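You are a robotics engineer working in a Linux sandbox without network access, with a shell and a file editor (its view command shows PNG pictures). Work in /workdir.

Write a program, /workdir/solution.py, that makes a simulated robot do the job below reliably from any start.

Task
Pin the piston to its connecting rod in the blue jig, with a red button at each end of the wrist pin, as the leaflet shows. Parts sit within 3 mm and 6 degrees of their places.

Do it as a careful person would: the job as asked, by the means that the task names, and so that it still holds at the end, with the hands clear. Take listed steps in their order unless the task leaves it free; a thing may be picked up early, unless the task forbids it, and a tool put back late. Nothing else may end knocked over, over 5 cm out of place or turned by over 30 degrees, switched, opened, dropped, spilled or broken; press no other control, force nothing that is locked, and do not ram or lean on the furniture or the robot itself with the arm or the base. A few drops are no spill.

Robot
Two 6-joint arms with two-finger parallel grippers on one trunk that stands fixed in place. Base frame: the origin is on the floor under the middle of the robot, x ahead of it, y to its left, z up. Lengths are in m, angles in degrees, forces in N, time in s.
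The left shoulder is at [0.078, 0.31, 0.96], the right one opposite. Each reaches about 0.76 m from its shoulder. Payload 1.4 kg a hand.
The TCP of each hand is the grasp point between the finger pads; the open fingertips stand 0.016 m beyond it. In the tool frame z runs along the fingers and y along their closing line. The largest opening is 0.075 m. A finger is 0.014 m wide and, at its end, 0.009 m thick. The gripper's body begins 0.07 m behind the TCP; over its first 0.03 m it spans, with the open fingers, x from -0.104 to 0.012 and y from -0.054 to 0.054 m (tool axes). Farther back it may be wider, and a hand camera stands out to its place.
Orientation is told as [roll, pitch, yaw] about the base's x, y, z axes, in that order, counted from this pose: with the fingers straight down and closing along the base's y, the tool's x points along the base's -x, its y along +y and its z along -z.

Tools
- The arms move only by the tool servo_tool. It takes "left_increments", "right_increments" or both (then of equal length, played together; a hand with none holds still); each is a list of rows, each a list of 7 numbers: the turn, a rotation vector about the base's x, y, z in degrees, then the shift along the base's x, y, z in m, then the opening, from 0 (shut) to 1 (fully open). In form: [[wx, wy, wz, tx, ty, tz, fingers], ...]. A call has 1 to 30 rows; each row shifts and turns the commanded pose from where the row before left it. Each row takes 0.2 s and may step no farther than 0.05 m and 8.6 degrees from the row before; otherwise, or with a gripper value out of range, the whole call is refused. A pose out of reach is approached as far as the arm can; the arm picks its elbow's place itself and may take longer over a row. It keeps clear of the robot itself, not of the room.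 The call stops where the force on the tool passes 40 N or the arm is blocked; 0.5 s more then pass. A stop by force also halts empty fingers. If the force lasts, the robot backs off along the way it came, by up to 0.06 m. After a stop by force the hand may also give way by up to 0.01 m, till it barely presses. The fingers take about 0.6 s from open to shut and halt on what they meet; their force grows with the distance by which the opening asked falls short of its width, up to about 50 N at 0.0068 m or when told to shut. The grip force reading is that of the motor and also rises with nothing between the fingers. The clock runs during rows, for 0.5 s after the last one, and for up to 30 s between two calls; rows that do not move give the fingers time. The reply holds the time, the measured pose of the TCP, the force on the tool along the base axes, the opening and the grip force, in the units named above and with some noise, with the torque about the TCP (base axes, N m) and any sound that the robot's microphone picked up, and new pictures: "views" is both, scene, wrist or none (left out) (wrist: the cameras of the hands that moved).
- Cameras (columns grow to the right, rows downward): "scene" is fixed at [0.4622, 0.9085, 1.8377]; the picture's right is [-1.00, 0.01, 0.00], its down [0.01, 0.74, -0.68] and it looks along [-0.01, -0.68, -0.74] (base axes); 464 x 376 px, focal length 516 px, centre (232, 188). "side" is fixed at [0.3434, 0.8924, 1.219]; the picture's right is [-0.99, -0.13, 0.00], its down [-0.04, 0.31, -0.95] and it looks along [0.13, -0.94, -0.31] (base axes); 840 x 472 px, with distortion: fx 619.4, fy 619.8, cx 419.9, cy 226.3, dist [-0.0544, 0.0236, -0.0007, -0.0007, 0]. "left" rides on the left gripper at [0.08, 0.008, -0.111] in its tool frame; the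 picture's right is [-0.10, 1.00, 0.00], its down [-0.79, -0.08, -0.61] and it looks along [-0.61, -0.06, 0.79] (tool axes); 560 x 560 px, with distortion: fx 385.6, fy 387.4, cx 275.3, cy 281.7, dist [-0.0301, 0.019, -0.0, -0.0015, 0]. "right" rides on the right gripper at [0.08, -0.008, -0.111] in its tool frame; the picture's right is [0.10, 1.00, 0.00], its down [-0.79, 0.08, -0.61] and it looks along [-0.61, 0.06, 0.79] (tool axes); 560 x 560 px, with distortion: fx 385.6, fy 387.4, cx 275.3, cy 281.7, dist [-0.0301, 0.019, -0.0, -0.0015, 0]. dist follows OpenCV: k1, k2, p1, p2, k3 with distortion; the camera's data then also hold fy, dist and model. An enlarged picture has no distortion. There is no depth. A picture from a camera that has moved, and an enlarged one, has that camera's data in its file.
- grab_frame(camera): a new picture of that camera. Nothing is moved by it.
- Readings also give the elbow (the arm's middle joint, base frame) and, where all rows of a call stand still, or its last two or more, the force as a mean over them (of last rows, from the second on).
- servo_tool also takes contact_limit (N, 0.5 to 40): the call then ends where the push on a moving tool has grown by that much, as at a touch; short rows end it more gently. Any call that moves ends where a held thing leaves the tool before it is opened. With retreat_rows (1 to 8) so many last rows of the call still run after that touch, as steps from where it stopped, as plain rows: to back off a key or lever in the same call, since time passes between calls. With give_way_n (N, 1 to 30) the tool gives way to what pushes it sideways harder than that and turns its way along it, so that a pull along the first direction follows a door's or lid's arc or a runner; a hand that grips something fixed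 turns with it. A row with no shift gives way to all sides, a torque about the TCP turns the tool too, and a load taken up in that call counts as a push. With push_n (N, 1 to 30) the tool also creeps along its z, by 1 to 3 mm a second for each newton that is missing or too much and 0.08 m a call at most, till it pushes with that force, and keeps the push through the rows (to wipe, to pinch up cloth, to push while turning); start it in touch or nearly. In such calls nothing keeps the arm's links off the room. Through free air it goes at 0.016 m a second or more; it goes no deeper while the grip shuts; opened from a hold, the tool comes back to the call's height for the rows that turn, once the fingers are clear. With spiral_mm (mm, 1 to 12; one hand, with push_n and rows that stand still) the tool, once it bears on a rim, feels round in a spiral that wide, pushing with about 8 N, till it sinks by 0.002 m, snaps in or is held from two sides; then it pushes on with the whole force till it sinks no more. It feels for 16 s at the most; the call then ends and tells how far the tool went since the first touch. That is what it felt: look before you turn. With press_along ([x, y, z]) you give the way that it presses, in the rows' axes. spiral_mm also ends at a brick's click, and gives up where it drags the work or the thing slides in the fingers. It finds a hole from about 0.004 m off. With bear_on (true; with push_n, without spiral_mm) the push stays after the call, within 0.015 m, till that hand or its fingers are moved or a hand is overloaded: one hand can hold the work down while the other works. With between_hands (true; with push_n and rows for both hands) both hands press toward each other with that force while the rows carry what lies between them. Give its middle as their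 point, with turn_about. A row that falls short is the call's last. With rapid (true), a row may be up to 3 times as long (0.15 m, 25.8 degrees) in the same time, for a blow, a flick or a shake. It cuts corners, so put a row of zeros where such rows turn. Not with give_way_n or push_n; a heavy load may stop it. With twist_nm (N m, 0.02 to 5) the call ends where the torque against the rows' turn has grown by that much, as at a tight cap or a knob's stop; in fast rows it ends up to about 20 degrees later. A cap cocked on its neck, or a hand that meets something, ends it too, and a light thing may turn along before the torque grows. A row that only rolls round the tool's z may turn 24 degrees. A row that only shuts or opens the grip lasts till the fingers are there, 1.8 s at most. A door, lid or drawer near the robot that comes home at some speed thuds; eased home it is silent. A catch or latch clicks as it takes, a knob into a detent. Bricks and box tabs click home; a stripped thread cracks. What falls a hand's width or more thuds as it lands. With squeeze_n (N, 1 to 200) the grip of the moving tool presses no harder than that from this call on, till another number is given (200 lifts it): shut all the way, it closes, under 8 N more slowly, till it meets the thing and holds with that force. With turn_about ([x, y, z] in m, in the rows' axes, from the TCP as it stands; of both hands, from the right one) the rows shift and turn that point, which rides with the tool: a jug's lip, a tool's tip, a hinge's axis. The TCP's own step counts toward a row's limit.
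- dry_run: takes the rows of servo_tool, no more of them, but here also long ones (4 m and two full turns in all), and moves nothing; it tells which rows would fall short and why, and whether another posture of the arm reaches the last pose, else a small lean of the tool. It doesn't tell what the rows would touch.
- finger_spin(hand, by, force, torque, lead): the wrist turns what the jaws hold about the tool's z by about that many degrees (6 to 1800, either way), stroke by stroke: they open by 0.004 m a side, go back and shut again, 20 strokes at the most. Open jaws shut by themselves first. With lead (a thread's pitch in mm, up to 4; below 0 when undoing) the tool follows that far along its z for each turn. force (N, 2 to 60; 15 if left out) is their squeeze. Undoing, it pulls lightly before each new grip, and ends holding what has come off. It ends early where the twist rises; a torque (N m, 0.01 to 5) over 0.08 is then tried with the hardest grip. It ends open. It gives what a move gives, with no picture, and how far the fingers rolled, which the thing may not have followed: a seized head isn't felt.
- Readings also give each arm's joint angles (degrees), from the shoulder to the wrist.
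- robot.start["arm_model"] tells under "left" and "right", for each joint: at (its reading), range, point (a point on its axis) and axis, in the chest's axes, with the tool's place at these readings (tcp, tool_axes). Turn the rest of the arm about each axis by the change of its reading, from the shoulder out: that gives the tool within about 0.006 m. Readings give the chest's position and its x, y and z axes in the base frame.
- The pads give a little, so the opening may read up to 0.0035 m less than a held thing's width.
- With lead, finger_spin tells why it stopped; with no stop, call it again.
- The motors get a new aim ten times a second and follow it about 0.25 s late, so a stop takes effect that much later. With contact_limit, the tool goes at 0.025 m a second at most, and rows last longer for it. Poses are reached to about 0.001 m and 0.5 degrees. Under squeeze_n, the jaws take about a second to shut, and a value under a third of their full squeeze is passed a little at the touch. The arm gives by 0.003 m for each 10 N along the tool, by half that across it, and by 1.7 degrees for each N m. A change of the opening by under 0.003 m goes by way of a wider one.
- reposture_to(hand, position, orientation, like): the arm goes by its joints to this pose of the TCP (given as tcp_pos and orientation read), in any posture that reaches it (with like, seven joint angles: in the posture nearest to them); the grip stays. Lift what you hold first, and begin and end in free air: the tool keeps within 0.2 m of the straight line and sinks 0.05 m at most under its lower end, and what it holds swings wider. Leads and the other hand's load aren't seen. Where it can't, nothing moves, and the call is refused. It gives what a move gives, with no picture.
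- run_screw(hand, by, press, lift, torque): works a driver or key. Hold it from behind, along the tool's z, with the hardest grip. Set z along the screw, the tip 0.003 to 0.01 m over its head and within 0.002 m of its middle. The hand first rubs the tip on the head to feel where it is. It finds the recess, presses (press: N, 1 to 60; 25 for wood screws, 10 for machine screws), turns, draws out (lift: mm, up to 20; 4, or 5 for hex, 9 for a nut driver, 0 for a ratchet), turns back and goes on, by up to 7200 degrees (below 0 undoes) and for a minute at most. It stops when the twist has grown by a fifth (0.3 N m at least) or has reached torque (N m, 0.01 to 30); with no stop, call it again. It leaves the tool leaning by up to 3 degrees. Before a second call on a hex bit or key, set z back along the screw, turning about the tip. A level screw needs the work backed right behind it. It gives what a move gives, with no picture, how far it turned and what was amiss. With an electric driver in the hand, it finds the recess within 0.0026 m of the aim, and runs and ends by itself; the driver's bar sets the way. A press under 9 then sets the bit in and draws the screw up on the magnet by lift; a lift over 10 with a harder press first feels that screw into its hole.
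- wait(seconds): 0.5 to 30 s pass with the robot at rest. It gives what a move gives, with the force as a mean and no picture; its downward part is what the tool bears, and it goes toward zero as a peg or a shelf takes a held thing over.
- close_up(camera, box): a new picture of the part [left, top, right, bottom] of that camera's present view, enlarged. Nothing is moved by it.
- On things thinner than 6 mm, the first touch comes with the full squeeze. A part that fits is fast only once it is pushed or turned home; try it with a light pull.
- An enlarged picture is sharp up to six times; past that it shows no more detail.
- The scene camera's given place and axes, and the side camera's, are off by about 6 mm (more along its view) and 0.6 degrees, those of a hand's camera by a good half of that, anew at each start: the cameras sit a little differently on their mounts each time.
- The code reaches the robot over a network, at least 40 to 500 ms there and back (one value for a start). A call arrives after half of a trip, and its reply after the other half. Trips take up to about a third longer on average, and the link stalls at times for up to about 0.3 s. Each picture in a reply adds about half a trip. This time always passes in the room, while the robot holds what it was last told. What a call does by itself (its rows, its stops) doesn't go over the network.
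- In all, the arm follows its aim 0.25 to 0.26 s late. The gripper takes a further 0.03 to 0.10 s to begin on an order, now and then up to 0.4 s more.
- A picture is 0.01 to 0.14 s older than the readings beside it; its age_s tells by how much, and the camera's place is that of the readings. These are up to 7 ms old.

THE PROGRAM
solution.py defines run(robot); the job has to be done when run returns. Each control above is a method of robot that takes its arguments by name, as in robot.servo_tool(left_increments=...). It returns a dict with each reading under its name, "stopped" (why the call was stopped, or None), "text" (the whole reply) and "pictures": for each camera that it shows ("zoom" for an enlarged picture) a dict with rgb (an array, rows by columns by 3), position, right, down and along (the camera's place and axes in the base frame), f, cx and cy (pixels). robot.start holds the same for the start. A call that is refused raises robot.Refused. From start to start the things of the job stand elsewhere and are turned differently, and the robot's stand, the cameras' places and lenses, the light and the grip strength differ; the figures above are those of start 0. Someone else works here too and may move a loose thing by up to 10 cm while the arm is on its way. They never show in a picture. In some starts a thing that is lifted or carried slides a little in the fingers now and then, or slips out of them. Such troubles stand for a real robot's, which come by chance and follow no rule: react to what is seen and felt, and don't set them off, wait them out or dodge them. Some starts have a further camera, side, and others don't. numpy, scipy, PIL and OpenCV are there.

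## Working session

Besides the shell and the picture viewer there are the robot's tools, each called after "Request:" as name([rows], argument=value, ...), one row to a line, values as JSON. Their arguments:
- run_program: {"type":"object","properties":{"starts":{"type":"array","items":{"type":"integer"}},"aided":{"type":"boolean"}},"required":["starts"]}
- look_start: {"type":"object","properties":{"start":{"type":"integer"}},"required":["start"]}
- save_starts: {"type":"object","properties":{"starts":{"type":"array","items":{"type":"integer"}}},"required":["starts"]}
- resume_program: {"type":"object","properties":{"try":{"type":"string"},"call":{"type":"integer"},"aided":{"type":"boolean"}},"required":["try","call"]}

Start 0 reads:
t: 0.0
left_tcp_pos: [0.2719, 0.4456, 0.9881]
left_orientation: [1.1, 0.9, 0.1]
left_contact_force: [0.6, -0.5, 0.7]
left_torque: [0.01, 0.0, -0.02]
left_width: 0.075
left_grasp_force: 0.1
left_joint angles: [-29.0, 5.2, 0.0, 97.6, 77.6, 91.3, -28.9]
left_elbow: [0.0977, 0.3204, 1.2247]
right_tcp_pos: [0.2897, -0.1663, 1.0138]
right_orientation: [0.8, -0.3, 0.0]
right_contact_force: [1.0, -0.1, 0.3]
right_torque: [0.0, -0.02, 0.03]
right_width: 0.0751
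right_grasp_force: 0.0
right_joint angles: [25.7, 6.8, 0.0, 89.4, 83.2, 89.4, 25.7]
right_elbow: [0.1069, -0.2767, 1.2227]
chest position: [-0.001, -0.0002, 0.9601]
chest axes: [[1.0, 0.0, 0.0], [0.0, 1.0, 0.0], [0.0, 0.0, 1.0]]
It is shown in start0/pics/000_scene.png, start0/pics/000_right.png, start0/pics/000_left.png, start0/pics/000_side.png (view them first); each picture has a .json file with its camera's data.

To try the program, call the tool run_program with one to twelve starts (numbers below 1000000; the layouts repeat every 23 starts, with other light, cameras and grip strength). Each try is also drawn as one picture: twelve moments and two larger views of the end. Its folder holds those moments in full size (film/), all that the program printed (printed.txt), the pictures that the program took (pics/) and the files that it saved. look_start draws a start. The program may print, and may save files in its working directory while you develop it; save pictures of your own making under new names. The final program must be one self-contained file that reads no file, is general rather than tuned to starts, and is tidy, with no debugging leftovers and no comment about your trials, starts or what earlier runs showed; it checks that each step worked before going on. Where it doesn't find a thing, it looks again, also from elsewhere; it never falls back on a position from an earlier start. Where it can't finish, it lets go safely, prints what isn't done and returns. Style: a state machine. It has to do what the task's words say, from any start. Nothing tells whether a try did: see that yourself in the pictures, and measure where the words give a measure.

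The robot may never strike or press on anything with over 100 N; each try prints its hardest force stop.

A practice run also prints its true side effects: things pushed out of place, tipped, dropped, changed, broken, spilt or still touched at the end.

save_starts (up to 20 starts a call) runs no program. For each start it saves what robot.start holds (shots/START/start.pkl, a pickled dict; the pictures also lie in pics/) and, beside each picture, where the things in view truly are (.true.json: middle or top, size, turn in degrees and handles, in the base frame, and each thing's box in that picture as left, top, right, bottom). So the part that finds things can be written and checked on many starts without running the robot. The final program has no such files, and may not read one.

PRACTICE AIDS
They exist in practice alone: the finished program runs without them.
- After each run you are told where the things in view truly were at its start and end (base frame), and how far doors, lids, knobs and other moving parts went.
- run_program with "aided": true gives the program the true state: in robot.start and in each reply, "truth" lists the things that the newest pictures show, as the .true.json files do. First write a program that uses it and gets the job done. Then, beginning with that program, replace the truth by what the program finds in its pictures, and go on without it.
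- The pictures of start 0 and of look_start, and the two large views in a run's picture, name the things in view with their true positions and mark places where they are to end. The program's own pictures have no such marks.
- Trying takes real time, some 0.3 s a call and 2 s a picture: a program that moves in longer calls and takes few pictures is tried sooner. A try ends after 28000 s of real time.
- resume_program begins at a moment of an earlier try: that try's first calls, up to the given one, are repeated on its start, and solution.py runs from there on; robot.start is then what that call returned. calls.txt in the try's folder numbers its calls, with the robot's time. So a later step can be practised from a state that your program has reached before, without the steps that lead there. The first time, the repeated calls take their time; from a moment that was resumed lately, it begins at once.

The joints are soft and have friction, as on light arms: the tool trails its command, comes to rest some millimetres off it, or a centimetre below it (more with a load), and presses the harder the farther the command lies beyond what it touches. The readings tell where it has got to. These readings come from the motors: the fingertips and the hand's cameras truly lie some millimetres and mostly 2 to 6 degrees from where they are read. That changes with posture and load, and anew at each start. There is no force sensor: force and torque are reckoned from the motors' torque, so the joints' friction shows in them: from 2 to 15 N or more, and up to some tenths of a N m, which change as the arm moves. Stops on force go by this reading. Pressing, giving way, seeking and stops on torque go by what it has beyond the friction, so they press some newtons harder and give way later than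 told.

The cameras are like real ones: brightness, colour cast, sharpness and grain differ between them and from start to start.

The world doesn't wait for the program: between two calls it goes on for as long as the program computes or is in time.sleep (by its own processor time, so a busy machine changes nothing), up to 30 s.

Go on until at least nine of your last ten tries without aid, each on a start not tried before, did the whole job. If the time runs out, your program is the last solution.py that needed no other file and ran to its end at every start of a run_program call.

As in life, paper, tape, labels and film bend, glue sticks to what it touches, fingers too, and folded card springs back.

```bash
cd /workdir; ls -laR . | head -50; cat start0/pics/*.json; nproc; free -g; python3 -c "import numpy, scipy, cv2, PIL, sys; print(sys.version, numpy.__version__, scipy.__version__, cv2.__version__, PIL.__version__)"
```

```text
.:
total 16
drwxr-xr-x  4 agent agent 4096 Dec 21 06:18 .
drwxr-xr-x 22 root  root  4096 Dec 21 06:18 ..
drwxr-xr-x  2 agent agent 4096 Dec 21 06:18 pics
drwxr-xr-x  3 agent agent 4096 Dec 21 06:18 start0

./pics:
total 8
drwxr-xr-x 2 agent agent 4096 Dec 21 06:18 .
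drwxr-xr-x 4 agent agent 4096 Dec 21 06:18 ..

./start0:
total 12
drwxr-xr-x 3 agent agent 4096 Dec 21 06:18 .
drwxr-xr-x 4 agent agent 4096 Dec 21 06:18 ..
drwxr-xr-x 2 agent agent 4096 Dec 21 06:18 pics

./start0/pics:
total 1404
drwxr-xr-x 2 agent agent   4096 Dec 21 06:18 .
drwxr-xr-x 3 agent agent   4096 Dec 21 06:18 ..
-rw-r--r-- 1 agent agent    272 Jan  1  1970 000_left.json
-rw-r--r-- 1 agent agent 345486 Jan  1  1970 000_left.png
-rw-r--r-- 1 agent agent    273 Jan  1  1970 000_right.json
-rw-r--r-- 1 agent agent 346657 Jan  1  1970 000_right.png
-rw-r--r-- 1 agent agent    197 Jan  1  1970 000_scene.json
-rw-r--r-- 1 agent agent 236882 Jan  1  1970 000_scene.png
-rw-r--r-- 1 agent agent    278 Jan  1  1970 000_side.json
-rw-r--r-- 1 agent agent 477014 Jan  1  1970 000_side.png
{"position": [0.1959, 0.4513, 1.099], "right": [0.0949, 0.9954, 0.015], "down": [0.7967, -0.085, 0.5984], "along": [0.5969, -0.0448, -0.8011], "f": 385.6, "cx": 275.3, "cy": 281.7, "fy": 387.4, "dist": [-0.0301, 0.019, -0.0, -0.0015, 0], "model": "radial", "age_s": 0.113}{"position": [0.2072, -0.1762, 1.1248], "right": [-0.0969, 0.9952, 0.0146], "down": [0.7832, 0.0672, 0.618], "along": [0.6141, 0.0713, -0.786], "f": 385.6, "cx": 275.3, "cy": 281.7, "fy": 387.4, "dist": [-0.0301, 0.019, -0.0, -0.0015, 0], "model": "radial", "age_s": 0.124}{"position": [0.4622, 0.9085, 1.8377], "right": [-0.9999, 0.0108, 0.0], "down": [0.008, 0.7355, -0.6775], "along": [-0.0073, -0.6774, -0.7356], "f": 516.5, "cx": 232.0, "cy": 188.0, "age_s": 0.108}{"position": [0.3434, 0.8924, 1.219], "right": [-0.9911, -0.1333, 0.0], "down": [-0.0417, 0.3099, -0.9498], "along": [0.1266, -0.9414, -0.3127], "f": 619.4, "cx": 419.9, "cy": 226.3, "fy": 619.8, "dist": [-0.0544, 0.0236, -0.0007, -0.0007, 0], "model": "radial",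 "age_s": 0.138}2
               total        used        free      shared  buff/cache   available
Mem:               3           0           3           0           0           3
Swap:              0           0           0
3.13.15 (main, Aug  5 2026, 12:25:43) [GCC 15.3.0] 2.3.5 1.16.1 4.12.0 12.3.0
```

View /workdir/start0/pics/000_scene.png

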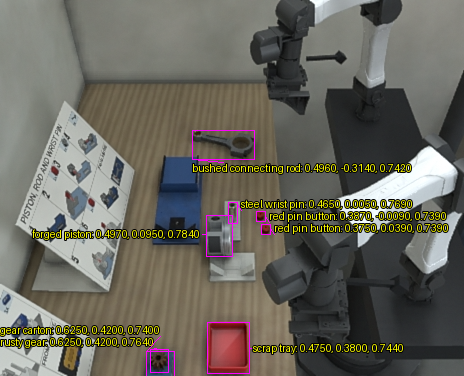

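View /workdir/start0/pics/000_side.png

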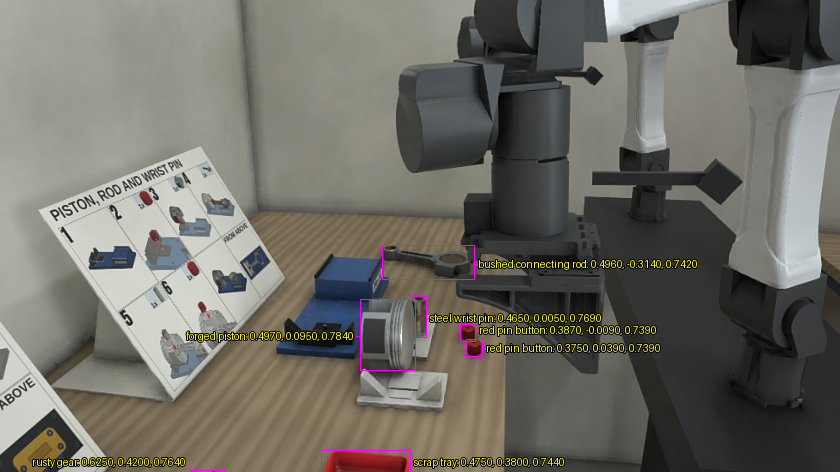

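View /workdir/start0/pics/000_left.png

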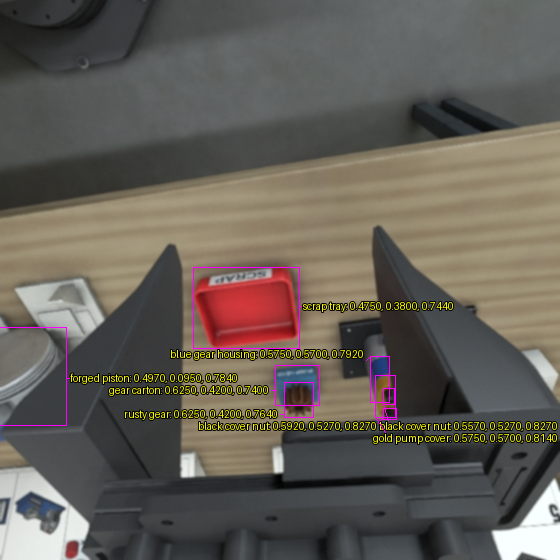

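View /workdir/start0/pics/000_right.png

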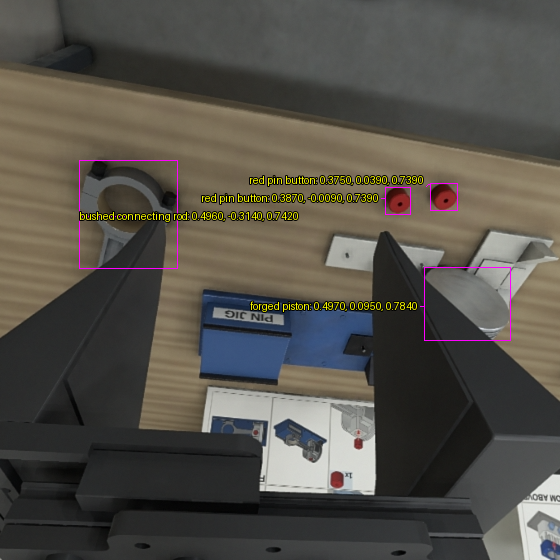

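```bash
cd /workdir; cat > solution.py <<'EOF'
import numpy as np, pickle
from PIL import Image
def run(robot):
    s = robot.start
    print({k:(v if k not in ('pictures',) else list(v)) for k,v in s.items()})
    for cam, box in [('side',[30,140,300,410]),('side',[40,170,170,300]),('side',[130,140,270,280]),('side',[100,260,240,400]),('side',[170,200,300,330]),('side',[270,230,500,420]),('side',[270,240,400,370]),('side',[350,280,490,420]),('scene',[10,95,150,300]),('scene',[140,120,290,290])]:
        try:
            r = robot.close_up(camera=cam, box=box)
            print(r['text'], {k:v for k,v in r['pictures']['zoom'].items() if k!='rgb'}, r['pictures']['zoom']['rgb'].shape)
        except robot.Refused as e:
            print('refused', e)
EOF
```

```text
(no output)
```

Request:
run_program(starts=[0], aided=true)

```text
start 0: the program ran to its end; ended at 2 s after 10 calls; force stops 0; side effects: none; picture: runs/001_start0/film.png
truly, at the start (base frame, m): red pin button middle [0.375, 0.039, 0.739], turned 112.0 degrees; forged piston middle [0.497, 0.095, 0.784], turned -2.0 degrees; bushed connecting rod middle [0.496, -0.314, 0.742], turned 162.0 degrees; steel wrist pin middle [0.465, 0.005, 0.769], turned 90.0 degrees; red pin button middle [0.387, -0.009, 0.739], turned -99.0 degrees; scrap tray middle [0.475, 0.38, 0.744], turned -90.0 degrees; black cover nut middle [0.557, 0.527, 0.827], turned -90.0 degrees; black cover nut middle [0.592, 0.527, 0.827], turned -90.0 degrees; gold pump cover middle [0.575, 0.57, 0.814], turned -90.0 degrees; blue gear housing middle [0.575, 0.57, 0.792], turned -90.0 degrees; rusty gear middle [0.625, 0.42, 0.764], turned -90.0 degrees; gear carton middle [0.625, 0.42, 0.74], turned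 -90.0 degrees
truly, at the end (base frame, m): red pin button middle [0.375, 0.039, 0.739], turned 112.0 degrees; forged piston middle [0.497, 0.095, 0.784], turned -2.0 degrees; bushed connecting rod middle [0.496, -0.314, 0.742], turned 162.0 degrees; steel wrist pin middle [0.465, 0.005, 0.769], turned 90.0 degrees; red pin button middle [0.387, -0.009, 0.739], turned -99.0 degrees; scrap tray middle [0.475, 0.38, 0.744], turned -90.0 degrees; black cover nut middle [0.557, 0.527, 0.827], turned -90.0 degrees; black cover nut middle [0.592, 0.527, 0.827], turned -90.0 degrees; gold pump cover middle [0.575, 0.57, 0.814], turned -90.0 degrees; blue gear housing middle [0.575, 0.57, 0.792], turned -90.0 degrees; rusty gear middle [0.625, 0.42, 0.764], turned -90.0 degrees; gear carton middle [0.625, 0.42, 0.74], turned -90.0 degrees
17,  0.3099, -0.9498]), 'along': array([ 0.1266, -0.9414, -0.3127]), 'f': 2223.3, 'cx': 1565.4, 'cy': 204.7, 'age_s': 0.126} (475, 840, 3)
3.35 times; it has an f, cx and cy of its own {'position': array([0.3434, 0.8924, 1.219 ]), 'right': array([-0.9911, -0.1333,  0.    ]), 'down': array([-0.0417,  0.3099, -0.9498]), 'along': array([ 0.1266, -0.9414, -0.3127]), 'f': 2077.2, 'cx': 1163.2, 'cy': 292.0, 'age_s': 0.117} (475, 840, 3)
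3.32 times; it has an f, cx and cy of its own {'position': array([0.3434, 0.8924, 1.219 ]), 'right': array([-0.9911, -0.1333,  0.    ]), 'down': array([-0.0417,  0.3099, -0.9498]), 'along': array([ 0.1266, -0.9414, -0.3127]), 'f': 2058.5, 'cx': 1260.1, 'cy': -112.5, 'age_s': 0.134} (475, 840, 3)
3.62 times; it has an f, cx and cy of its own {'position': array([0.3434, 0.8924, 1.219 ]), 'right': array([-0.9911, -0.1333,  0.    ]), 'down': array([-0.0417,  0.3099, -0.9498]), 'along': array([ 0.1266, -0.9414, -0.3127]), 'f': 2242.3, 'cx': 1093.7, 'cy': 95.5, 'age_s': 0.128} (475, 840, 3)
2.48 times; it has an f, cx and cy of its own {'position': array([0.3434, 0.8924, 1.219 ]), 'right': array([-0.9911, -0.1333,  0.    ]), 'down': array([-0.0417,  0.3099, -0.9498]), 'along': array([ 0.1266, -0.9414, -0.3127]), 'f': 1534.8, 'cx': 507.1, 'cy': -9.2, 'age_s': 0.112} (475, 840, 3)
3.63 times; it has an f, cx and cy of its own {'position': array([0.3434, 0.8924, 1.219 ]), 'right': array([-0.9911, -0.1333,  0.    ]), 'down': array([-0.0417,  0.3099, -0.9498]), 'along': array([ 0.1266, -0.9414, -0.3127]), 'f': 2246.7, 'cx': 729.3, 'cy': -49.7, 'age_s': 0.139} (475, 840, 3)
3.36 times; it has an f, cx and cy of its own {'position': array([0.3434, 0.8924, 1.219 ]), 'right': array([-0.9911, -0.1333,  0.    ]), 'down': array([-0.0417,  0.3099, -0.9498]), 'along': array([ 0.1266, -0.9414, -0.3127]), 'f': 2082.3, 'cx': 419.5, 'cy': -180.6, 'age_s': 0.11} (475, 840, 3)
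1.83 times; it has an f, cx and cy of its own {'position': array([0.4622, 0.9085, 1.8377]), 'right': array([-0.9999,  0.0108,  0.    ]), 'down': array([ 0.008 ,  0.7355, -0.6775]), 'along': array([-0.0073, -0.6774, -0.7356]), 'f': 947.4, 'cx': 425.5, 'cy': 170.6, 'age_s': 0.108} (376, 464, 3)
2.21 times; it has an f, cx and cy of its own {'position': array([0.4622, 0.9085, 1.8377]), 'right': array([-0.9999,  0.0108,  0.    ]), 'down': array([ 0.008 ,  0.7355, -0.6775]), 'along': array([-0.0073, -0.6774, -0.7356]), 'f': 1142.4, 'cx': 269.6, 'cy': 150.4, 'age_s': 0.135} (376, 464, 3)
```

Request:
save_starts(starts=[0,1,2,3,4,5,6,7,8,9,10,11])

```text
shots/0: start.pkl, pics/000_scene.true.json, pics/000_right.true.json, pics/000_left.true.json, pics/000_side.true.json
shots/1: start.pkl, pics/000_scene.true.json, pics/000_right.true.json, pics/000_left.true.json, pics/000_side.true.json
shots/2: start.pkl, pics/000_scene.true.json, pics/000_right.true.json, pics/000_left.true.json, pics/000_side.true.json
shots/3: start.pkl, pics/000_scene.true.json, pics/000_right.true.json, pics/000_left.true.json, pics/000_side.true.json
shots/4: start.pkl, pics/000_scene.true.json, pics/000_right.true.json, pics/000_left.true.json, pics/000_side.true.json
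shots/5: start.pkl, pics/000_scene.true.json, pics/000_right.true.json, pics/000_left.true.json, pics/000_side.true.json
shots/6: start.pkl, pics/000_scene.true.json, pics/000_right.true.json, pics/000_left.true.json, pics/000_side.true.json
shots/7: start.pkl, pics/000_scene.true.json, pics/000_right.true.json, pics/000_left.true.json, pics/000_side.true.json
shots/8: start.pkl, pics/000_scene.true.json, pics/000_right.true.json, pics/000_left.true.json, pics/000_side.true.json
shots/9: start.pkl, pics/000_scene.true.json, pics/000_right.true.json, pics/000_left.true.json, pics/000_side.true.json
shots/10: start.pkl, pics/000_scene.true.json, pics/000_right.true.json, pics/000_left.true.json, pics/000_side.true.json
shots/11: start.pkl, pics/000_scene.true.json, pics/000_right.true.json, pics/000_left.true.json, pics/000_side.true.json
```

```bash
cd /workdir; ls -R runs/001_start0; head -c 9000 runs/001_start0/printed.txt; echo; cat shots/0/pics/000_scene.true.json
```

```text
runs/001_start0:
calls.txt
film
film.png
pics
printed.txt
solution.py

runs/001_start0/film:
00_0s.png
01_0s.png
02_0s.png
03_0s.png
04_0s.png
05_0s.png
06_2s.png
07_2s.png
08_2s.png
09_2s.png
10_2s.png
11_2s.png

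runs/001_start0/pics:
000_left.json
000_left.png
000_right.json
000_right.png
000_scene.json
000_scene.png
000_side.json
000_side.png
001_zoom.json
001_zoom.png
002_zoom.json
002_zoom.png
003_zoom.json
003_zoom.png
004_zoom.json
004_zoom.png
005_zoom.json
005_zoom.png
006_zoom.json
006_zoom.png
007_zoom.json
007_zoom.png
008_zoom.json
008_zoom.png
009_zoom.json
009_zoom.png
010_zoom.json
010_zoom.png
{'stopped': None, 'text': 't: 0.0\nleft_tcp_pos: [0.2719, 0.4456, 0.9881]\nleft_orientation: [1.1, 0.9, 0.1]\nleft_contact_force: [0.6, -0.5, 0.7]\nleft_torque: [0.01, 0.0, -0.02]\nleft_width: 0.075\nleft_grasp_force: 0.1\nleft_joint angles: [-29.0, 5.2, 0.0, 97.6, 77.6, 91.3, -28.9]\nleft_elbow: [0.0977, 0.3204, 1.2247]\nright_tcp_pos: [0.2897, -0.1663, 1.0138]\nright_orientation: [0.8, -0.3, 0.0]\nright_contact_force: [1.0, -0.1, 0.3]\nright_torque: [0.0, -0.02, 0.03]\nright_width: 0.0751\nright_grasp_force: 0.0\nright_joint angles: [25.7, 6.8, 0.0, 89.4, 83.2, 89.4, 25.7]\nright_elbow: [0.1069, -0.2767, 1.2227]\nchest position: [-0.001, -0.0002, 0.9601]\nchest axes: [[1.0, 0.0, 0.0], [0.0, 1.0, 0.0], [0.0, 0.0, 1.0]]', 't': 0.0, 'left_tcp_pos': [0.2719, 0.4456, 0.9881], 'left_orientation': [1.1, 0.9, 0.1], 'left_contact_force': [0.6, -0.5, 0.7], 'left_torque': [0.01, 0.0, -0.02], 'left_width': 0.075, 'left_grasp_force': 0.1, 'left_joint angles': [-29.0, 5.2, 0.0, 97.6, 77.6, 91.3, -28.9], 'left_elbow': [0.0977, 0.3204, 1.2247], 'right_tcp_pos': [0.2897, -0.1663, 1.0138], 'right_orientation': [0.8, -0.3, 0.0], 'right_contact_force': [1.0, -0.1, 0.3], 'right_torque': [0.0, -0.02, 0.03], 'right_width': 0.0751, 'right_grasp_force': 0.0, 'right_joint angles': [25.7, 6.8, 0.0, 89.4, 83.2, 89.4, 25.7], 'right_elbow': [0.1069, -0.2767, 1.2227], 'chest position': [-0.001, -0.0002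, 0.9601], 'chest axes': [[1.0, 0.0, 0.0], [0.0, 1.0, 0.0], [0.0, 0.0, 1.0]], 'truth': [{'name': 'red pin button', 'centre': [0.375, 0.039, 0.739], 'size': [0.023, 0.023, 0.018], 'yaw': 112.0, 'tilt': 0, 'foot_top_z': [0.73, 0.748]}, {'name': 'forged piston', 'centre': [0.497, 0.095, 0.784], 'size': [0.059, 0.102, 0.102], 'yaw': -2.0, 'tilt': 23, 'foot_top_z': [0.716, 0.852]}, {'name': 'bushed connecting rod', 'centre': [0.496, -0.314, 0.742], 'size': [0.2, 0.088, 0.024], 'yaw': 162.0, 'tilt': 0, 'foot_top_z': [0.73, 0.754]}, {'name': 'steel wrist pin', 'centre': [0.465, 0.005, 0.769], 'size': [0.023, 0.023, 0.063], 'yaw': 90.0, 'tilt': 0, 'foot_top_z': [0.738, 0.801]}, {'name': 'red pin button', 'centre': [0.387, -0.009, 0.739], 'size': [0.023, 0.023, 0.018], 'yaw': -99.0, 'tilt': 0, 'foot_top_z': [0.73, 0.748]}, {'name': 'scrap tray', 'centre': [0.475, 0.38, 0.744], 'size': [0.11, 0.09, 0.028], 'yaw': -90.0, 'tilt': 0, 'foot_top_z': [0.73, 0.758]}, {'name': 'black cover nut', 'centre': [0.557, 0.527, 0.827], 'size': [0.013, 0.015, 0.011], 'yaw': -90.0, 'tilt': 0, 'foot_top_z': [0.821, 0.832]}, {'name': 'black cover nut', 'centre': [0.592, 0.527, 0.827], 'size': [0.013, 0.015, 0.011], 'yaw': -90.0, 'tilt': 0, 'foot_top_z': [0.821, 0.832]}, {'name': 'gold pump cover', 'centre': [0.575, 0.57, 0.814], 'size': [0.111, 0.058, 0.015], 'yaw': -90.0, 'tilt': 0, 'foot_top_z': [0.806, 0.821]}, {'name': 'blue gear housing', 'centre': [0.575, 0.57, 0.792], 'size': [0.111, 0.058, 0.028], 'yaw': -90.0, 'tilt': 0, 'foot_top_z': [0.778, 0.806]}, {'name': 'rusty gear', 'centre': [0.625, 0.42, 0.764], 'size': [0.038, 0.037, 0.028], 'yaw': -90.0, 'tilt': 0, 'foot_top_z': [0.75, 0.778]}, {'name': 'gear carton', 'centre': [0.625, 0.42, 0.74], 'size': [0.055, 0.055, 0.02], 'yaw': -90.0, 'tilt':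 0, 'foot_top_z': [0.73, 0.75]}], 'pictures': ['scene', 'right', 'left', 'side'], 'arm_model': {'left': {'at': [-29.0, 5.21, 0.0, 97.55, 77.56, 91.29, -28.87], 'range': [[-148.0, 173.0], [-88.0, 118.0], [0.0, 0.0], [2.0, 175.0], [-88.0, 88.0], [2.0, 178.0], [-118.0, 118.0]], 'point': [[0.06, 0.3, -0.0409], [0.0775, 0.3097, 0.0], [0.0775, 0.3097, 0.0], [0.0985, 0.3213, 0.2629], [0.3191, 0.4435, 0.2673], [0.3532, 0.4625, 0.1931], [0.3181, 0.444, 0.158]], 'axis': [[0.0, 0.0, -1.0], [-0.4847, 0.8747, 0.0], [0.0, 0.0, 0.0], [-0.4847, 0.8747, 0.0], [-0.4847, 0.8747, 0.0], [0.8746, 0.4847, -0.0056], [0.0158, -0.0169, 0.9997]], 'slides': [False, False, False, False, False, False, False], 'tcp': [0.2721, 0.4461, 0.0277], 'tool_axes': [[-0.9999, -0.0022, 0.0158], [-0.002, 0.9999, 0.017], [-0.0158, 0.0169, -0.9997]]}, 'right': {'at': [25.66, 6.8, 0.0, 89.44, 83.17, 89.4, 25.67], 'range': [[-148.0, 173.0], [-88.0, 118.0], [0.0, 0.0], [2.0, 175.0], [-88.0, 88.0], [2.0, 178.0], [-118.0, 118.0]], 'point': [[0.06, -0.3, -0.0409], [0.078, -0.2913, 0.0], [0.078, -0.2913, 0.0], [0.1062, -0.2778, 0.2621], [0.3316, -0.1695, 0.2951], [0.3679, -0.1521, 0.2215], [0.3325, -0.1687, 0.1858]], 'axis': [[0.0, 0.0, 1.0], [-0.4331, 0.9014, 0.0], [0.0, 0.0, 0.0], [-0.4331, 0.9014, 0.0], [-0.4331, 0.9014, 0.0], [-0.9013, -0.433, -0.0103], [0.0047, 0.0139, -0.9999]], 'slides': [False, False, False, False, False, False, False], 'tcp': [0.2891, -0.1668, 0.0547], 'tool_axes': [[-1.0, 0.0002, -0.0047], [0.0001, 0.9999, 0.0139], [0.0047, 0.0139, -0.9999]]}}}
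1.72 times; it has an f, cx and cy of its own {'position': array([0.3434, 0.8924, 1.219 ]), 'right': array([-0.9911, -0.1333,  0.    ]), 'down': array([-0.0417,  0.3099, -0.9498]), 'along': array([ 0.1266, -0.9414, -0.3127]), 'f': 1067.5, 'cx': 777.1, 'cy': 150.9, 'age_s': 0.122} (475, 840, 3)
3.59 times; it has an f, cx and cy of its own {'position': array([0.3434, 0.8924, 1.219 ]), 'right': array([-0.9911, -0.1333,  0.    ]), 'down': array([-0.0417,  0.3099, -0.9498]), 'along': array([ 0.1266, -0.9414, -0.3127]), 'f': 2223.3, 'cx': 1565.4, 'cy': 204.7, 'age_s': 0.126} (475, 840, 3)
3.35 times; it has an f, cx and cy of its own {'position': array([0.3434, 0.8924, 1.219 ]), 'right': array([-0.9911, -0.1333,  0.    ]), 'down': array([-0.0417,  0.3099, -0.9498]), 'along': array([ 0.1266, -0.9414, -0.3127]), 'f': 2077.2, 'cx': 1163.2, 'cy': 292.0, 'age_s': 0.117} (475, 840, 3)
3.32 times; it has an f, cx and cy of its own {'position': array([0.3434, 0.8924, 1.219 ]), 'right': array([-0.9911, -0.1333,  0.    ]), 'down': array([-0.0417,  0.3099, -0.9498]), 'along': array([ 0.1266, -0.9414, -0.3127]), 'f': 2058.5, 'cx': 1260.1, 'cy': -112.5, 'age_s': 0.134} (475, 840, 3)
3.62 times; it has an f, cx and cy of its own {'position': array([0.3434, 0.8924, 1.219 ]), 'right': array([-0.9911, -0.1333,  0.    ]), 'down': array([-0.0417,  0.3099, -0.9498]), 'along': array([ 0.1266, -0.9414, -0.3127]), 'f': 2242.3, 'cx': 1093.7, 'cy': 95.5, 'age_s': 0.128} (475, 840, 3)
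2.48 times; it has an f, cx and cy of its own {'position': array([0.3434, 0.8924, 1.219 ]), 'right': array([-0.9911, -0.1333,  0.    ]), 'down': array([-0.0417,  0.3099, -0.9498]), 'along': array([ 0.1266, -0.9414, -0.3127]), 'f': 1534.8, 'cx': 507.1, 'cy': -9.2, 'age_s': 0.112} (475, 840, 3)
3.63 times; it has an f, cx and cy of its own {'position': array([0.3434, 0.8924, 1.219 ]), 'right': array([-0.9911, -0.1333,  0.    ]), 'down': array([-0.0417,  0.3099, -0.9498]), 'along': array([ 0.1266, -0.9414, -0.3127]), 'f': 2246.7, 'cx': 729.3, 'cy': -49.7, 'age_s': 0.139} (475, 840, 3)
3.36 times; it has an f, cx and cy of its own {'position': array([0.3434, 0.8924, 1.219 ]), 'right': array([-0.9911, -0.1333,  0.    ]), 'down': array([-0.0417,  0.3099, -0.9498]), 'along': array([ 0.1266, -0.9414, -0.3127]), 'f': 2082.3, 'cx': 419.5, 'cy': -180.6, 'age_s': 0.11} (475, 840, 3)
1.83 times; it has an f, cx and cy of its own {'position': array([0.4622, 0.9085, 1.8377]), 'right': array([-0.9999,  0.0108,  0.    ]), 'down': array([ 0.008 ,  0.7355, -0.6775]), 'along': array([-0.0073, -0.6774, -0.7356]), 'f': 947.4, 'cx': 425.5, 'cy': 170.6, 'age_s': 0.108} (376, 464, 3)
2.21 times; it has an f, cx and cy of its own {'position': array([0.4622, 0.9085, 1.8377]), 'right': array([-0.9999,  0.0108,  0.    ]), 'down': array([ 0.008 ,  0.7355, -0.6775]), 'along': array([-0.0073, -0.6774, -0.7356]), 'f': 1142.4, 'cx': 269.6, 'cy': 150.4, 'age_s': 0.135} (376, 464, 3)

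{"time_s": 0.0, "things": [{"name": "red pin button", "centre": [0.375, 0.039, 0.739], "size": [0.023, 0.023, 0.018], "yaw": 112.0, "tilt": 0, "foot_top_z": [0.73, 0.748], "box": [261, 224, 270, 234]}, {"name": "forged piston", "centre": [0.497, 0.095, 0.784], "size": [0.059, 0.102, 0.102], "yaw": -2.0, "tilt": 23, "foot_top_z": [0.716, 0.852], "box": [206, 215, 232, 256]}, {"name": "bushed connecting rod", "centre": [0.496, -0.314, 0.742], "size": [0.2, 0.088, 0.024], "yaw": 162.0, "tilt": 0, "foot_top_z": [0.73, 0.754], "box": [192, 130, 254, 159]}, {"name": "steel wrist pin", "centre": [0.465, 0.005, 0.769], "size": [0.023, 0.023, 0.063], "yaw": 90.0, "tilt": 0, "foot_top_z": [0.738, 0.801], "box": [228, 202, 237, 223]}, {"name": "red pin button", "centre": [0.387, -0.009, 0.739], "size": [0.023, 0.023, 0.018], "yaw": -99.0, "tilt": 0, "foot_top_z": [0.73, 0.748], "box": [256, 211, 265, 221]}, {"name": "scrap tray", "centre": [0.475, 0.38, 0.744], "size": [0.11, 0.09, 0.028], "yaw": -90.0, "tilt": 0, "foot_top_z": [0.73, 0.758], "box": [207, 322, 249, 373]}, {"name": "black cover nut", "centre": [0.557, 0.527, 0.827], "size": [0.013, 0.015, 0.011], "yaw": -90.0, "tilt": 0, "foot_top_z": [0.821, 0.832]}, {"name": "black cover nut", "centre": [0.592, 0.527, 0.827], "size": [0.013, 0.015, 0.011], "yaw": -90.0, "tilt": 0, "foot_top_z": [0.821, 0.832]}, {"name": "gold pump cover", "centre": [0.575, 0.57, 0.814], "size": [0.111, 0.058, 0.015], "yaw": -90.0, "tilt": 0, "foot_top_z": [0.806, 0.821]}, {"name": "blue gear housing", "centre": [0.575, 0.57, 0.792], "size": [0.111, 0.058, 0.028], "yaw": -90.0, "tilt": 0, "foot_top_z": [0.778, 0.806]}, {"name": "rusty gear", "centre": [0.625, 0.42, 0.764], "size": [0.038, 0.037, 0.028], "yaw": -90.0, "tilt": 0, "foot_top_z": [0.75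, 0.778], "box": [150, 349, 168, 372]}, {"name": "gear carton", "centre": [0.625, 0.42, 0.74], "size": [0.055, 0.055, 0.02], "yaw": -90.0, "tilt": 0, "foot_top_z": [0.73, 0.75], "box": [146, 351, 174, 376]}]}
```

View /workdir/runs/001_start0/pics/001_zoom.png

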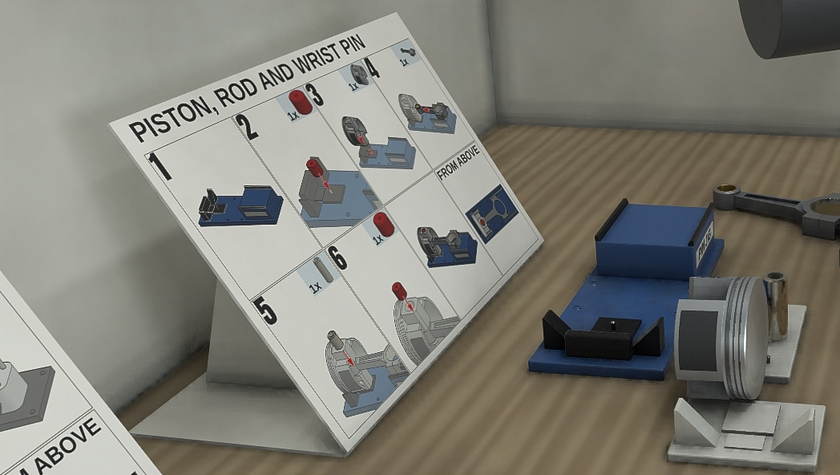

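View /workdir/runs/001_start0/pics/006_zoom.png

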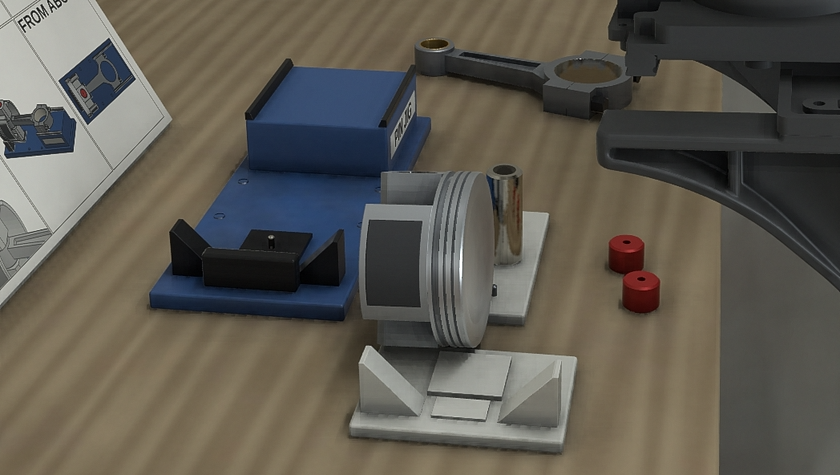

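View /workdir/runs/001_start0/film.png

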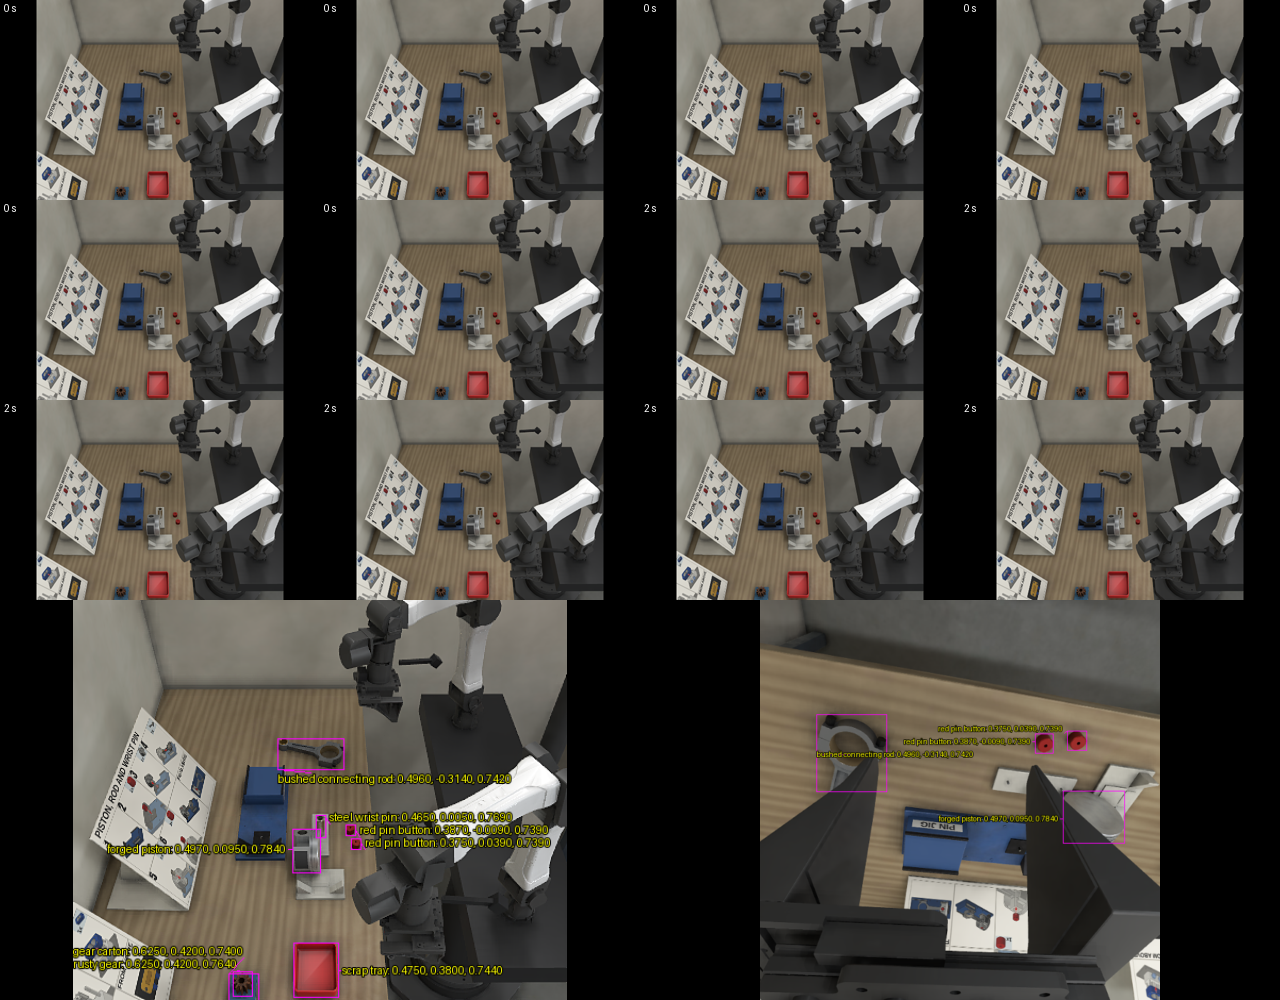

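```bash
cd /workdir; python3 - <<'EOF'
import pickle, json, glob, numpy as np
from PIL import Image
ims=[]
for s in range(12):
    d=pickle.load(open(f'shots/{s}/start.pkl','rb'))
    print(s, list(d['pictures']), d['left_tcp_pos'], d['right_tcp_pos'], np.round(d['pictures']['scene']['position'],2), d['pictures']['scene']['rgb'].shape, d['chest position'])
    seen={}
    for f in glob.glob(f'shots/{s}/pics/*.true.json'):
        for t in json.load(open(f))['things']:
            seen[(t['name'],tuple(t['centre']))]=t
    for k,t in sorted(seen.items()):
        if any(w in k[0] for w in ('pin','piston','rod','jig')): print('   ',t['name'],t['centre'],t['size'],t['yaw'],t['tilt'])
    print('    others', sorted({k[0] for k in seen if not any(w in k[0] for w in ('pin','piston','rod'))}))
    ims.append(d['pictures']['scene']['rgb'])
W=Image.new('RGB',(464*4,376*3))
for i,im in enumerate(ims): W.paste(Image.fromarray(im),(464*(i%4),376*(i//4)))
W.save('pics/scenes.png')
EOF
```

```text
0 ['scene', 'right', 'left', 'side'] [0.2719, 0.4456, 0.9881] [0.2897, -0.1663, 1.0138] [0.46 0.91 1.84] (376, 464, 3) [-0.001, -0.0002, 0.9601]
    bushed connecting rod [0.496, -0.314, 0.742] [0.2, 0.088, 0.024] 162.0 0
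    forged piston [0.497, 0.095, 0.784] [0.059, 0.102, 0.102] -2.0 23
    red pin button [0.375, 0.039, 0.739] [0.023, 0.023, 0.018] 112.0 0
    red pin button [0.387, -0.009, 0.739] [0.023, 0.023, 0.018] -99.0 0
    steel wrist pin [0.465, 0.005, 0.769] [0.023, 0.023, 0.063] 90.0 0
    others ['black cover nut', 'blue gear housing', 'gear carton', 'gold pump cover', 'rusty gear', 'scrap tray']
1 ['scene', 'right', 'left', 'side'] [0.238, 0.4907, 0.9691] [0.2802, -0.4329, 0.9651] [0.87 0.58 1.6 ] (376, 464, 3) [0.0002, -0.0013, 0.9595]
    bushed connecting rod [0.545, -0.243, 0.742] [0.2, 0.088, 0.024] 139.0 0
    forged piston [0.447, 0.343, 0.78] [0.059, 0.102, 0.102] 126.0 2
    red pin button [0.419, 0.005, 0.739] [0.023, 0.023, 0.018] 176.0 0
    red pin button [0.62, 0.226, 0.739] [0.023, 0.023, 0.018] 15.0 0
    steel wrist pin [0.517, 0.075, 0.761] [0.023, 0.023, 0.063] 77.0 0
    others ['black cover nut', 'blue gear housing', 'gold pump cover', 'rusty gear', 'scrap tray']
2 ['scene', 'right', 'left', 'side'] [0.3025, 0.143, 0.9698] [0.3137, -0.1149, 0.9696] [0.52 0.65 1.52] (376, 464, 3) [-0.0002, 0.0005, 0.9608]
    bushed connecting rod [0.537, -0.305, 0.742] [0.2, 0.088, 0.024] -43.0 0
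    forged piston [0.439, 0.295, 0.781] [0.059, 0.102, 0.102] 23.0 90
    red pin button [0.409, 0.08, 0.739] [0.023, 0.023, 0.018] -90.0 0
    red pin button [0.448, -0.077, 0.743] [0.023, 0.023, 0.018] -38.0 25
    steel wrist pin [0.561, 0.122, 0.761] [0.023, 0.023, 0.063] 3.0 0
    others ['scrap tray']
3 ['scene', 'right', 'left', 'side'] [0.3433, 0.2012, 0.9694] [0.2609, -0.0733, 1.007] [0.6  0.68 1.4 ] (376, 464, 3) [-0.0012, 0.0003, 0.9599]
    bushed connecting rod [0.368, -0.158, 0.742] [0.2, 0.088, 0.024] -80.0 0
    forged piston [0.58, 0.239, 0.781] [0.059, 0.102, 0.102] 114.0 105
    red pin button [0.331, 0.162, 0.739] [0.023, 0.023, 0.018] 8.0 0
    red pin button [0.337, -0.001, 0.739] [0.023, 0.023, 0.018] -111.0 0
    steel wrist pin [0.472, 0.071, 0.761] [0.023, 0.023, 0.063] -62.0 0
    others ['black cover nut', 'gear carton', 'rusty gear', 'scrap tray']
4 ['scene', 'right', 'left', 'side'] [0.3476, 0.1948, 0.9701] [0.2712, -0.0346, 0.9708] [0.24 0.75 1.35] (376, 464, 3) [0.0002, 0.0005, 0.9594]
    bushed connecting rod [0.443, -0.118, 0.742] [0.2, 0.088, 0.024] -155.0 0
    forged piston [0.47, 0.279, 0.781] [0.059, 0.102, 0.102] 5.0 2
    red pin button [0.502, 0.1, 0.739] [0.023, 0.023, 0.018] 172.0 0
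    red pin button [0.571, 0.2, 0.739] [0.023, 0.023, 0.018] -100.0 0
    steel wrist pin [0.402, 0.111, 0.761] [0.023, 0.023, 0.063] -101.0 0
    others ['gear carton', 'rusty gear', 'scrap tray']
5 ['scene', 'right', 'left', 'side'] [0.3523, 0.1903, 0.969] [0.3027, -0.1418, 0.9693] [ 0.65 -0.45  1.65] (376, 464, 3) [0.0012, -0.0001, 0.9597]
    bushed connecting rod [0.451, -0.224, 0.742] [0.2, 0.088, 0.024] 1.0 0
    forged piston [0.428, 0.379, 0.759] [0.059, 0.102, 0.102] 143.0 90
    red pin button [0.306, 0.039, 0.739] [0.023, 0.023, 0.018] 116.0 0
    red pin button [0.358, -0.085, 0.739] [0.023, 0.023, 0.018] 52.0 0
    steel wrist pin [0.345, 0.065, 0.742] [0.023, 0.023, 0.063] -104.0 90
    others ['black cover nut', 'gear carton', 'rusty gear', 'scrap tray']
6 ['scene', 'right', 'left', 'side'] [0.296, 0.153, 0.9695] [0.3058, -0.1321, 0.9699] [0.66 0.88 1.71] (376, 464, 3) [-0.0004, -0.0001, 0.9598]
    bushed connecting rod [0.404, -0.197, 0.742] [0.2, 0.088, 0.024] -103.0 0
    forged piston [0.499, 0.211, 0.784] [0.059, 0.102, 0.102] 48.0 12
    red pin button [0.318, 0.053, 0.739] [0.023, 0.023, 0.018] -87.0 0
    red pin button [0.372, 0.026, 0.741] [0.023, 0.023, 0.018] 88.0 90
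    steel wrist pin [0.475, 0.101, 0.761] [0.023, 0.023, 0.063] -19.0 0
    others ['rusty gear', 'scrap tray']
7 ['scene', 'right', 'left', 'side'] [0.3554, 0.2384, 0.9692] [0.2655, -0.0685, 0.9702] [ 0.81 -0.25  1.51] (376, 464, 3) [-0.0008, 0.0003, 0.9603]
    bushed connecting rod [0.369, -0.091, 0.742] [0.2, 0.088, 0.024] -16.0 0
    forged piston [0.518, 0.348, 0.78] [0.059, 0.102, 0.102] -2.0 2
    red pin button [0.461, 0.208, 0.741] [0.023, 0.023, 0.018] -95.0 90
    red pin button [0.464, 0.044, 0.739] [0.023, 0.023, 0.018] -80.0 0
    steel wrist pin [0.331, 0.1, 0.761] [0.023, 0.023, 0.063] -19.0 0
    others ['rusty gear', 'scrap tray']
8 ['scene', 'right', 'left', 'side'] [0.3425, 0.1948, 0.9699] [0.3175, -0.1007, 0.9694] [0.31 0.8  1.4 ] (376, 464, 3) [-0.0002, 0.0, 0.9602]
    bushed connecting rod [0.358, -0.119, 0.742] [0.2, 0.088, 0.024] -154.0 0
    forged piston [0.347, 0.348, 0.781] [0.059, 0.102, 0.102] 36.0 90
    piston leaflet [0.72, 0.086, 0.863] [0.42, 0.193, 0.265] -78.0 0
    red pin button [0.399, 0.002, 0.742] [0.023, 0.023, 0.018] 65.0 24
    red pin button [0.48, 0.198, 0.739] [0.023, 0.023, 0.018] 44.0 0
    steel wrist pin [0.421, 0.088, 0.761] [0.023, 0.023, 0.063] -10.0 0
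    others ['black cover nut', 'gear carton', 'rusty gear', 'scrap tray']
9 ['scene', 'right', 'left', 'side'] [0.31, 0.1212, 0.9697] [0.3013, -0.1424, 0.9684] [0.25 0.64 1.42] (376, 464, 3) [-0.0004, 0.001, 0.9604]
    bushed connecting rod [0.484, -0.242, 0.742] [0.2, 0.088, 0.024] -53.0 0
    forged piston [0.403, 0.24, 0.78] [0.059, 0.102, 0.102] -165.0 2
    red pin button [0.372, 0.046, 0.739] [0.023, 0.023, 0.018] -178.0 0
    red pin button [0.51, -0.085, 0.739] [0.023, 0.023, 0.018] 10.0 0
    steel wrist pin [0.377, -0.034, 0.761] [0.023, 0.023, 0.063] 110.0 0
    others ['scrap tray']
10 ['scene', 'right', 'left', 'side'] [0.2704, 0.0507, 0.9699] [0.3501, -0.1843, 0.9689] [0.44 0.75 1.39] (376, 464, 3) [0.001, 0.0012, 0.9605]
    bushed connecting rod [0.479, -0.334, 0.742] [0.2, 0.088, 0.024] -128.0 0
    forged piston [0.379, 0.307, 0.759] [0.059, 0.102, 0.102] 53.0 90
    piston leaflet [0.764, -0.14, 0.863] [0.42, 0.193, 0.265] -105.0 0
    red pin button [0.317, 0.068, 0.739] [0.023, 0.023, 0.018] 22.0 0
    red pin button [0.366, -0.125, 0.739] [0.023, 0.023, 0.018] -169.0 0
    steel wrist pin [0.32, -0.094, 0.761] [0.023, 0.023, 0.063] -40.0 0
    others []
11 ['scene', 'right', 'left', 'side'] [0.3093, 0.1236, 0.9689] [0.3249, -0.0911, 0.97] [0.03 0.71 1.4 ] (376, 464, 3) [0.0005, -0.0007, 0.9598]
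    bushed connecting rod [0.303, -0.223, 0.742] [0.2, 0.088, 0.024] 82.0 0
    forged piston [0.309, 0.369, 0.781] [0.059, 0.102, 0.102] 38.0 135
    piston leaflet [0.745, 0.0, 0.863] [0.42, 0.193, 0.265] -96.0 0
    red pin button [0.325, 0.107, 0.739] [0.023, 0.023, 0.018] -152.0 0
    red pin button [0.395, -0.109, 0.739] [0.023, 0.023, 0.018] 170.0 0
    steel wrist pin [0.273, 0.071, 0.761] [0.023, 0.023, 0.063] 78.0 0
    others ['scrap tray']
```

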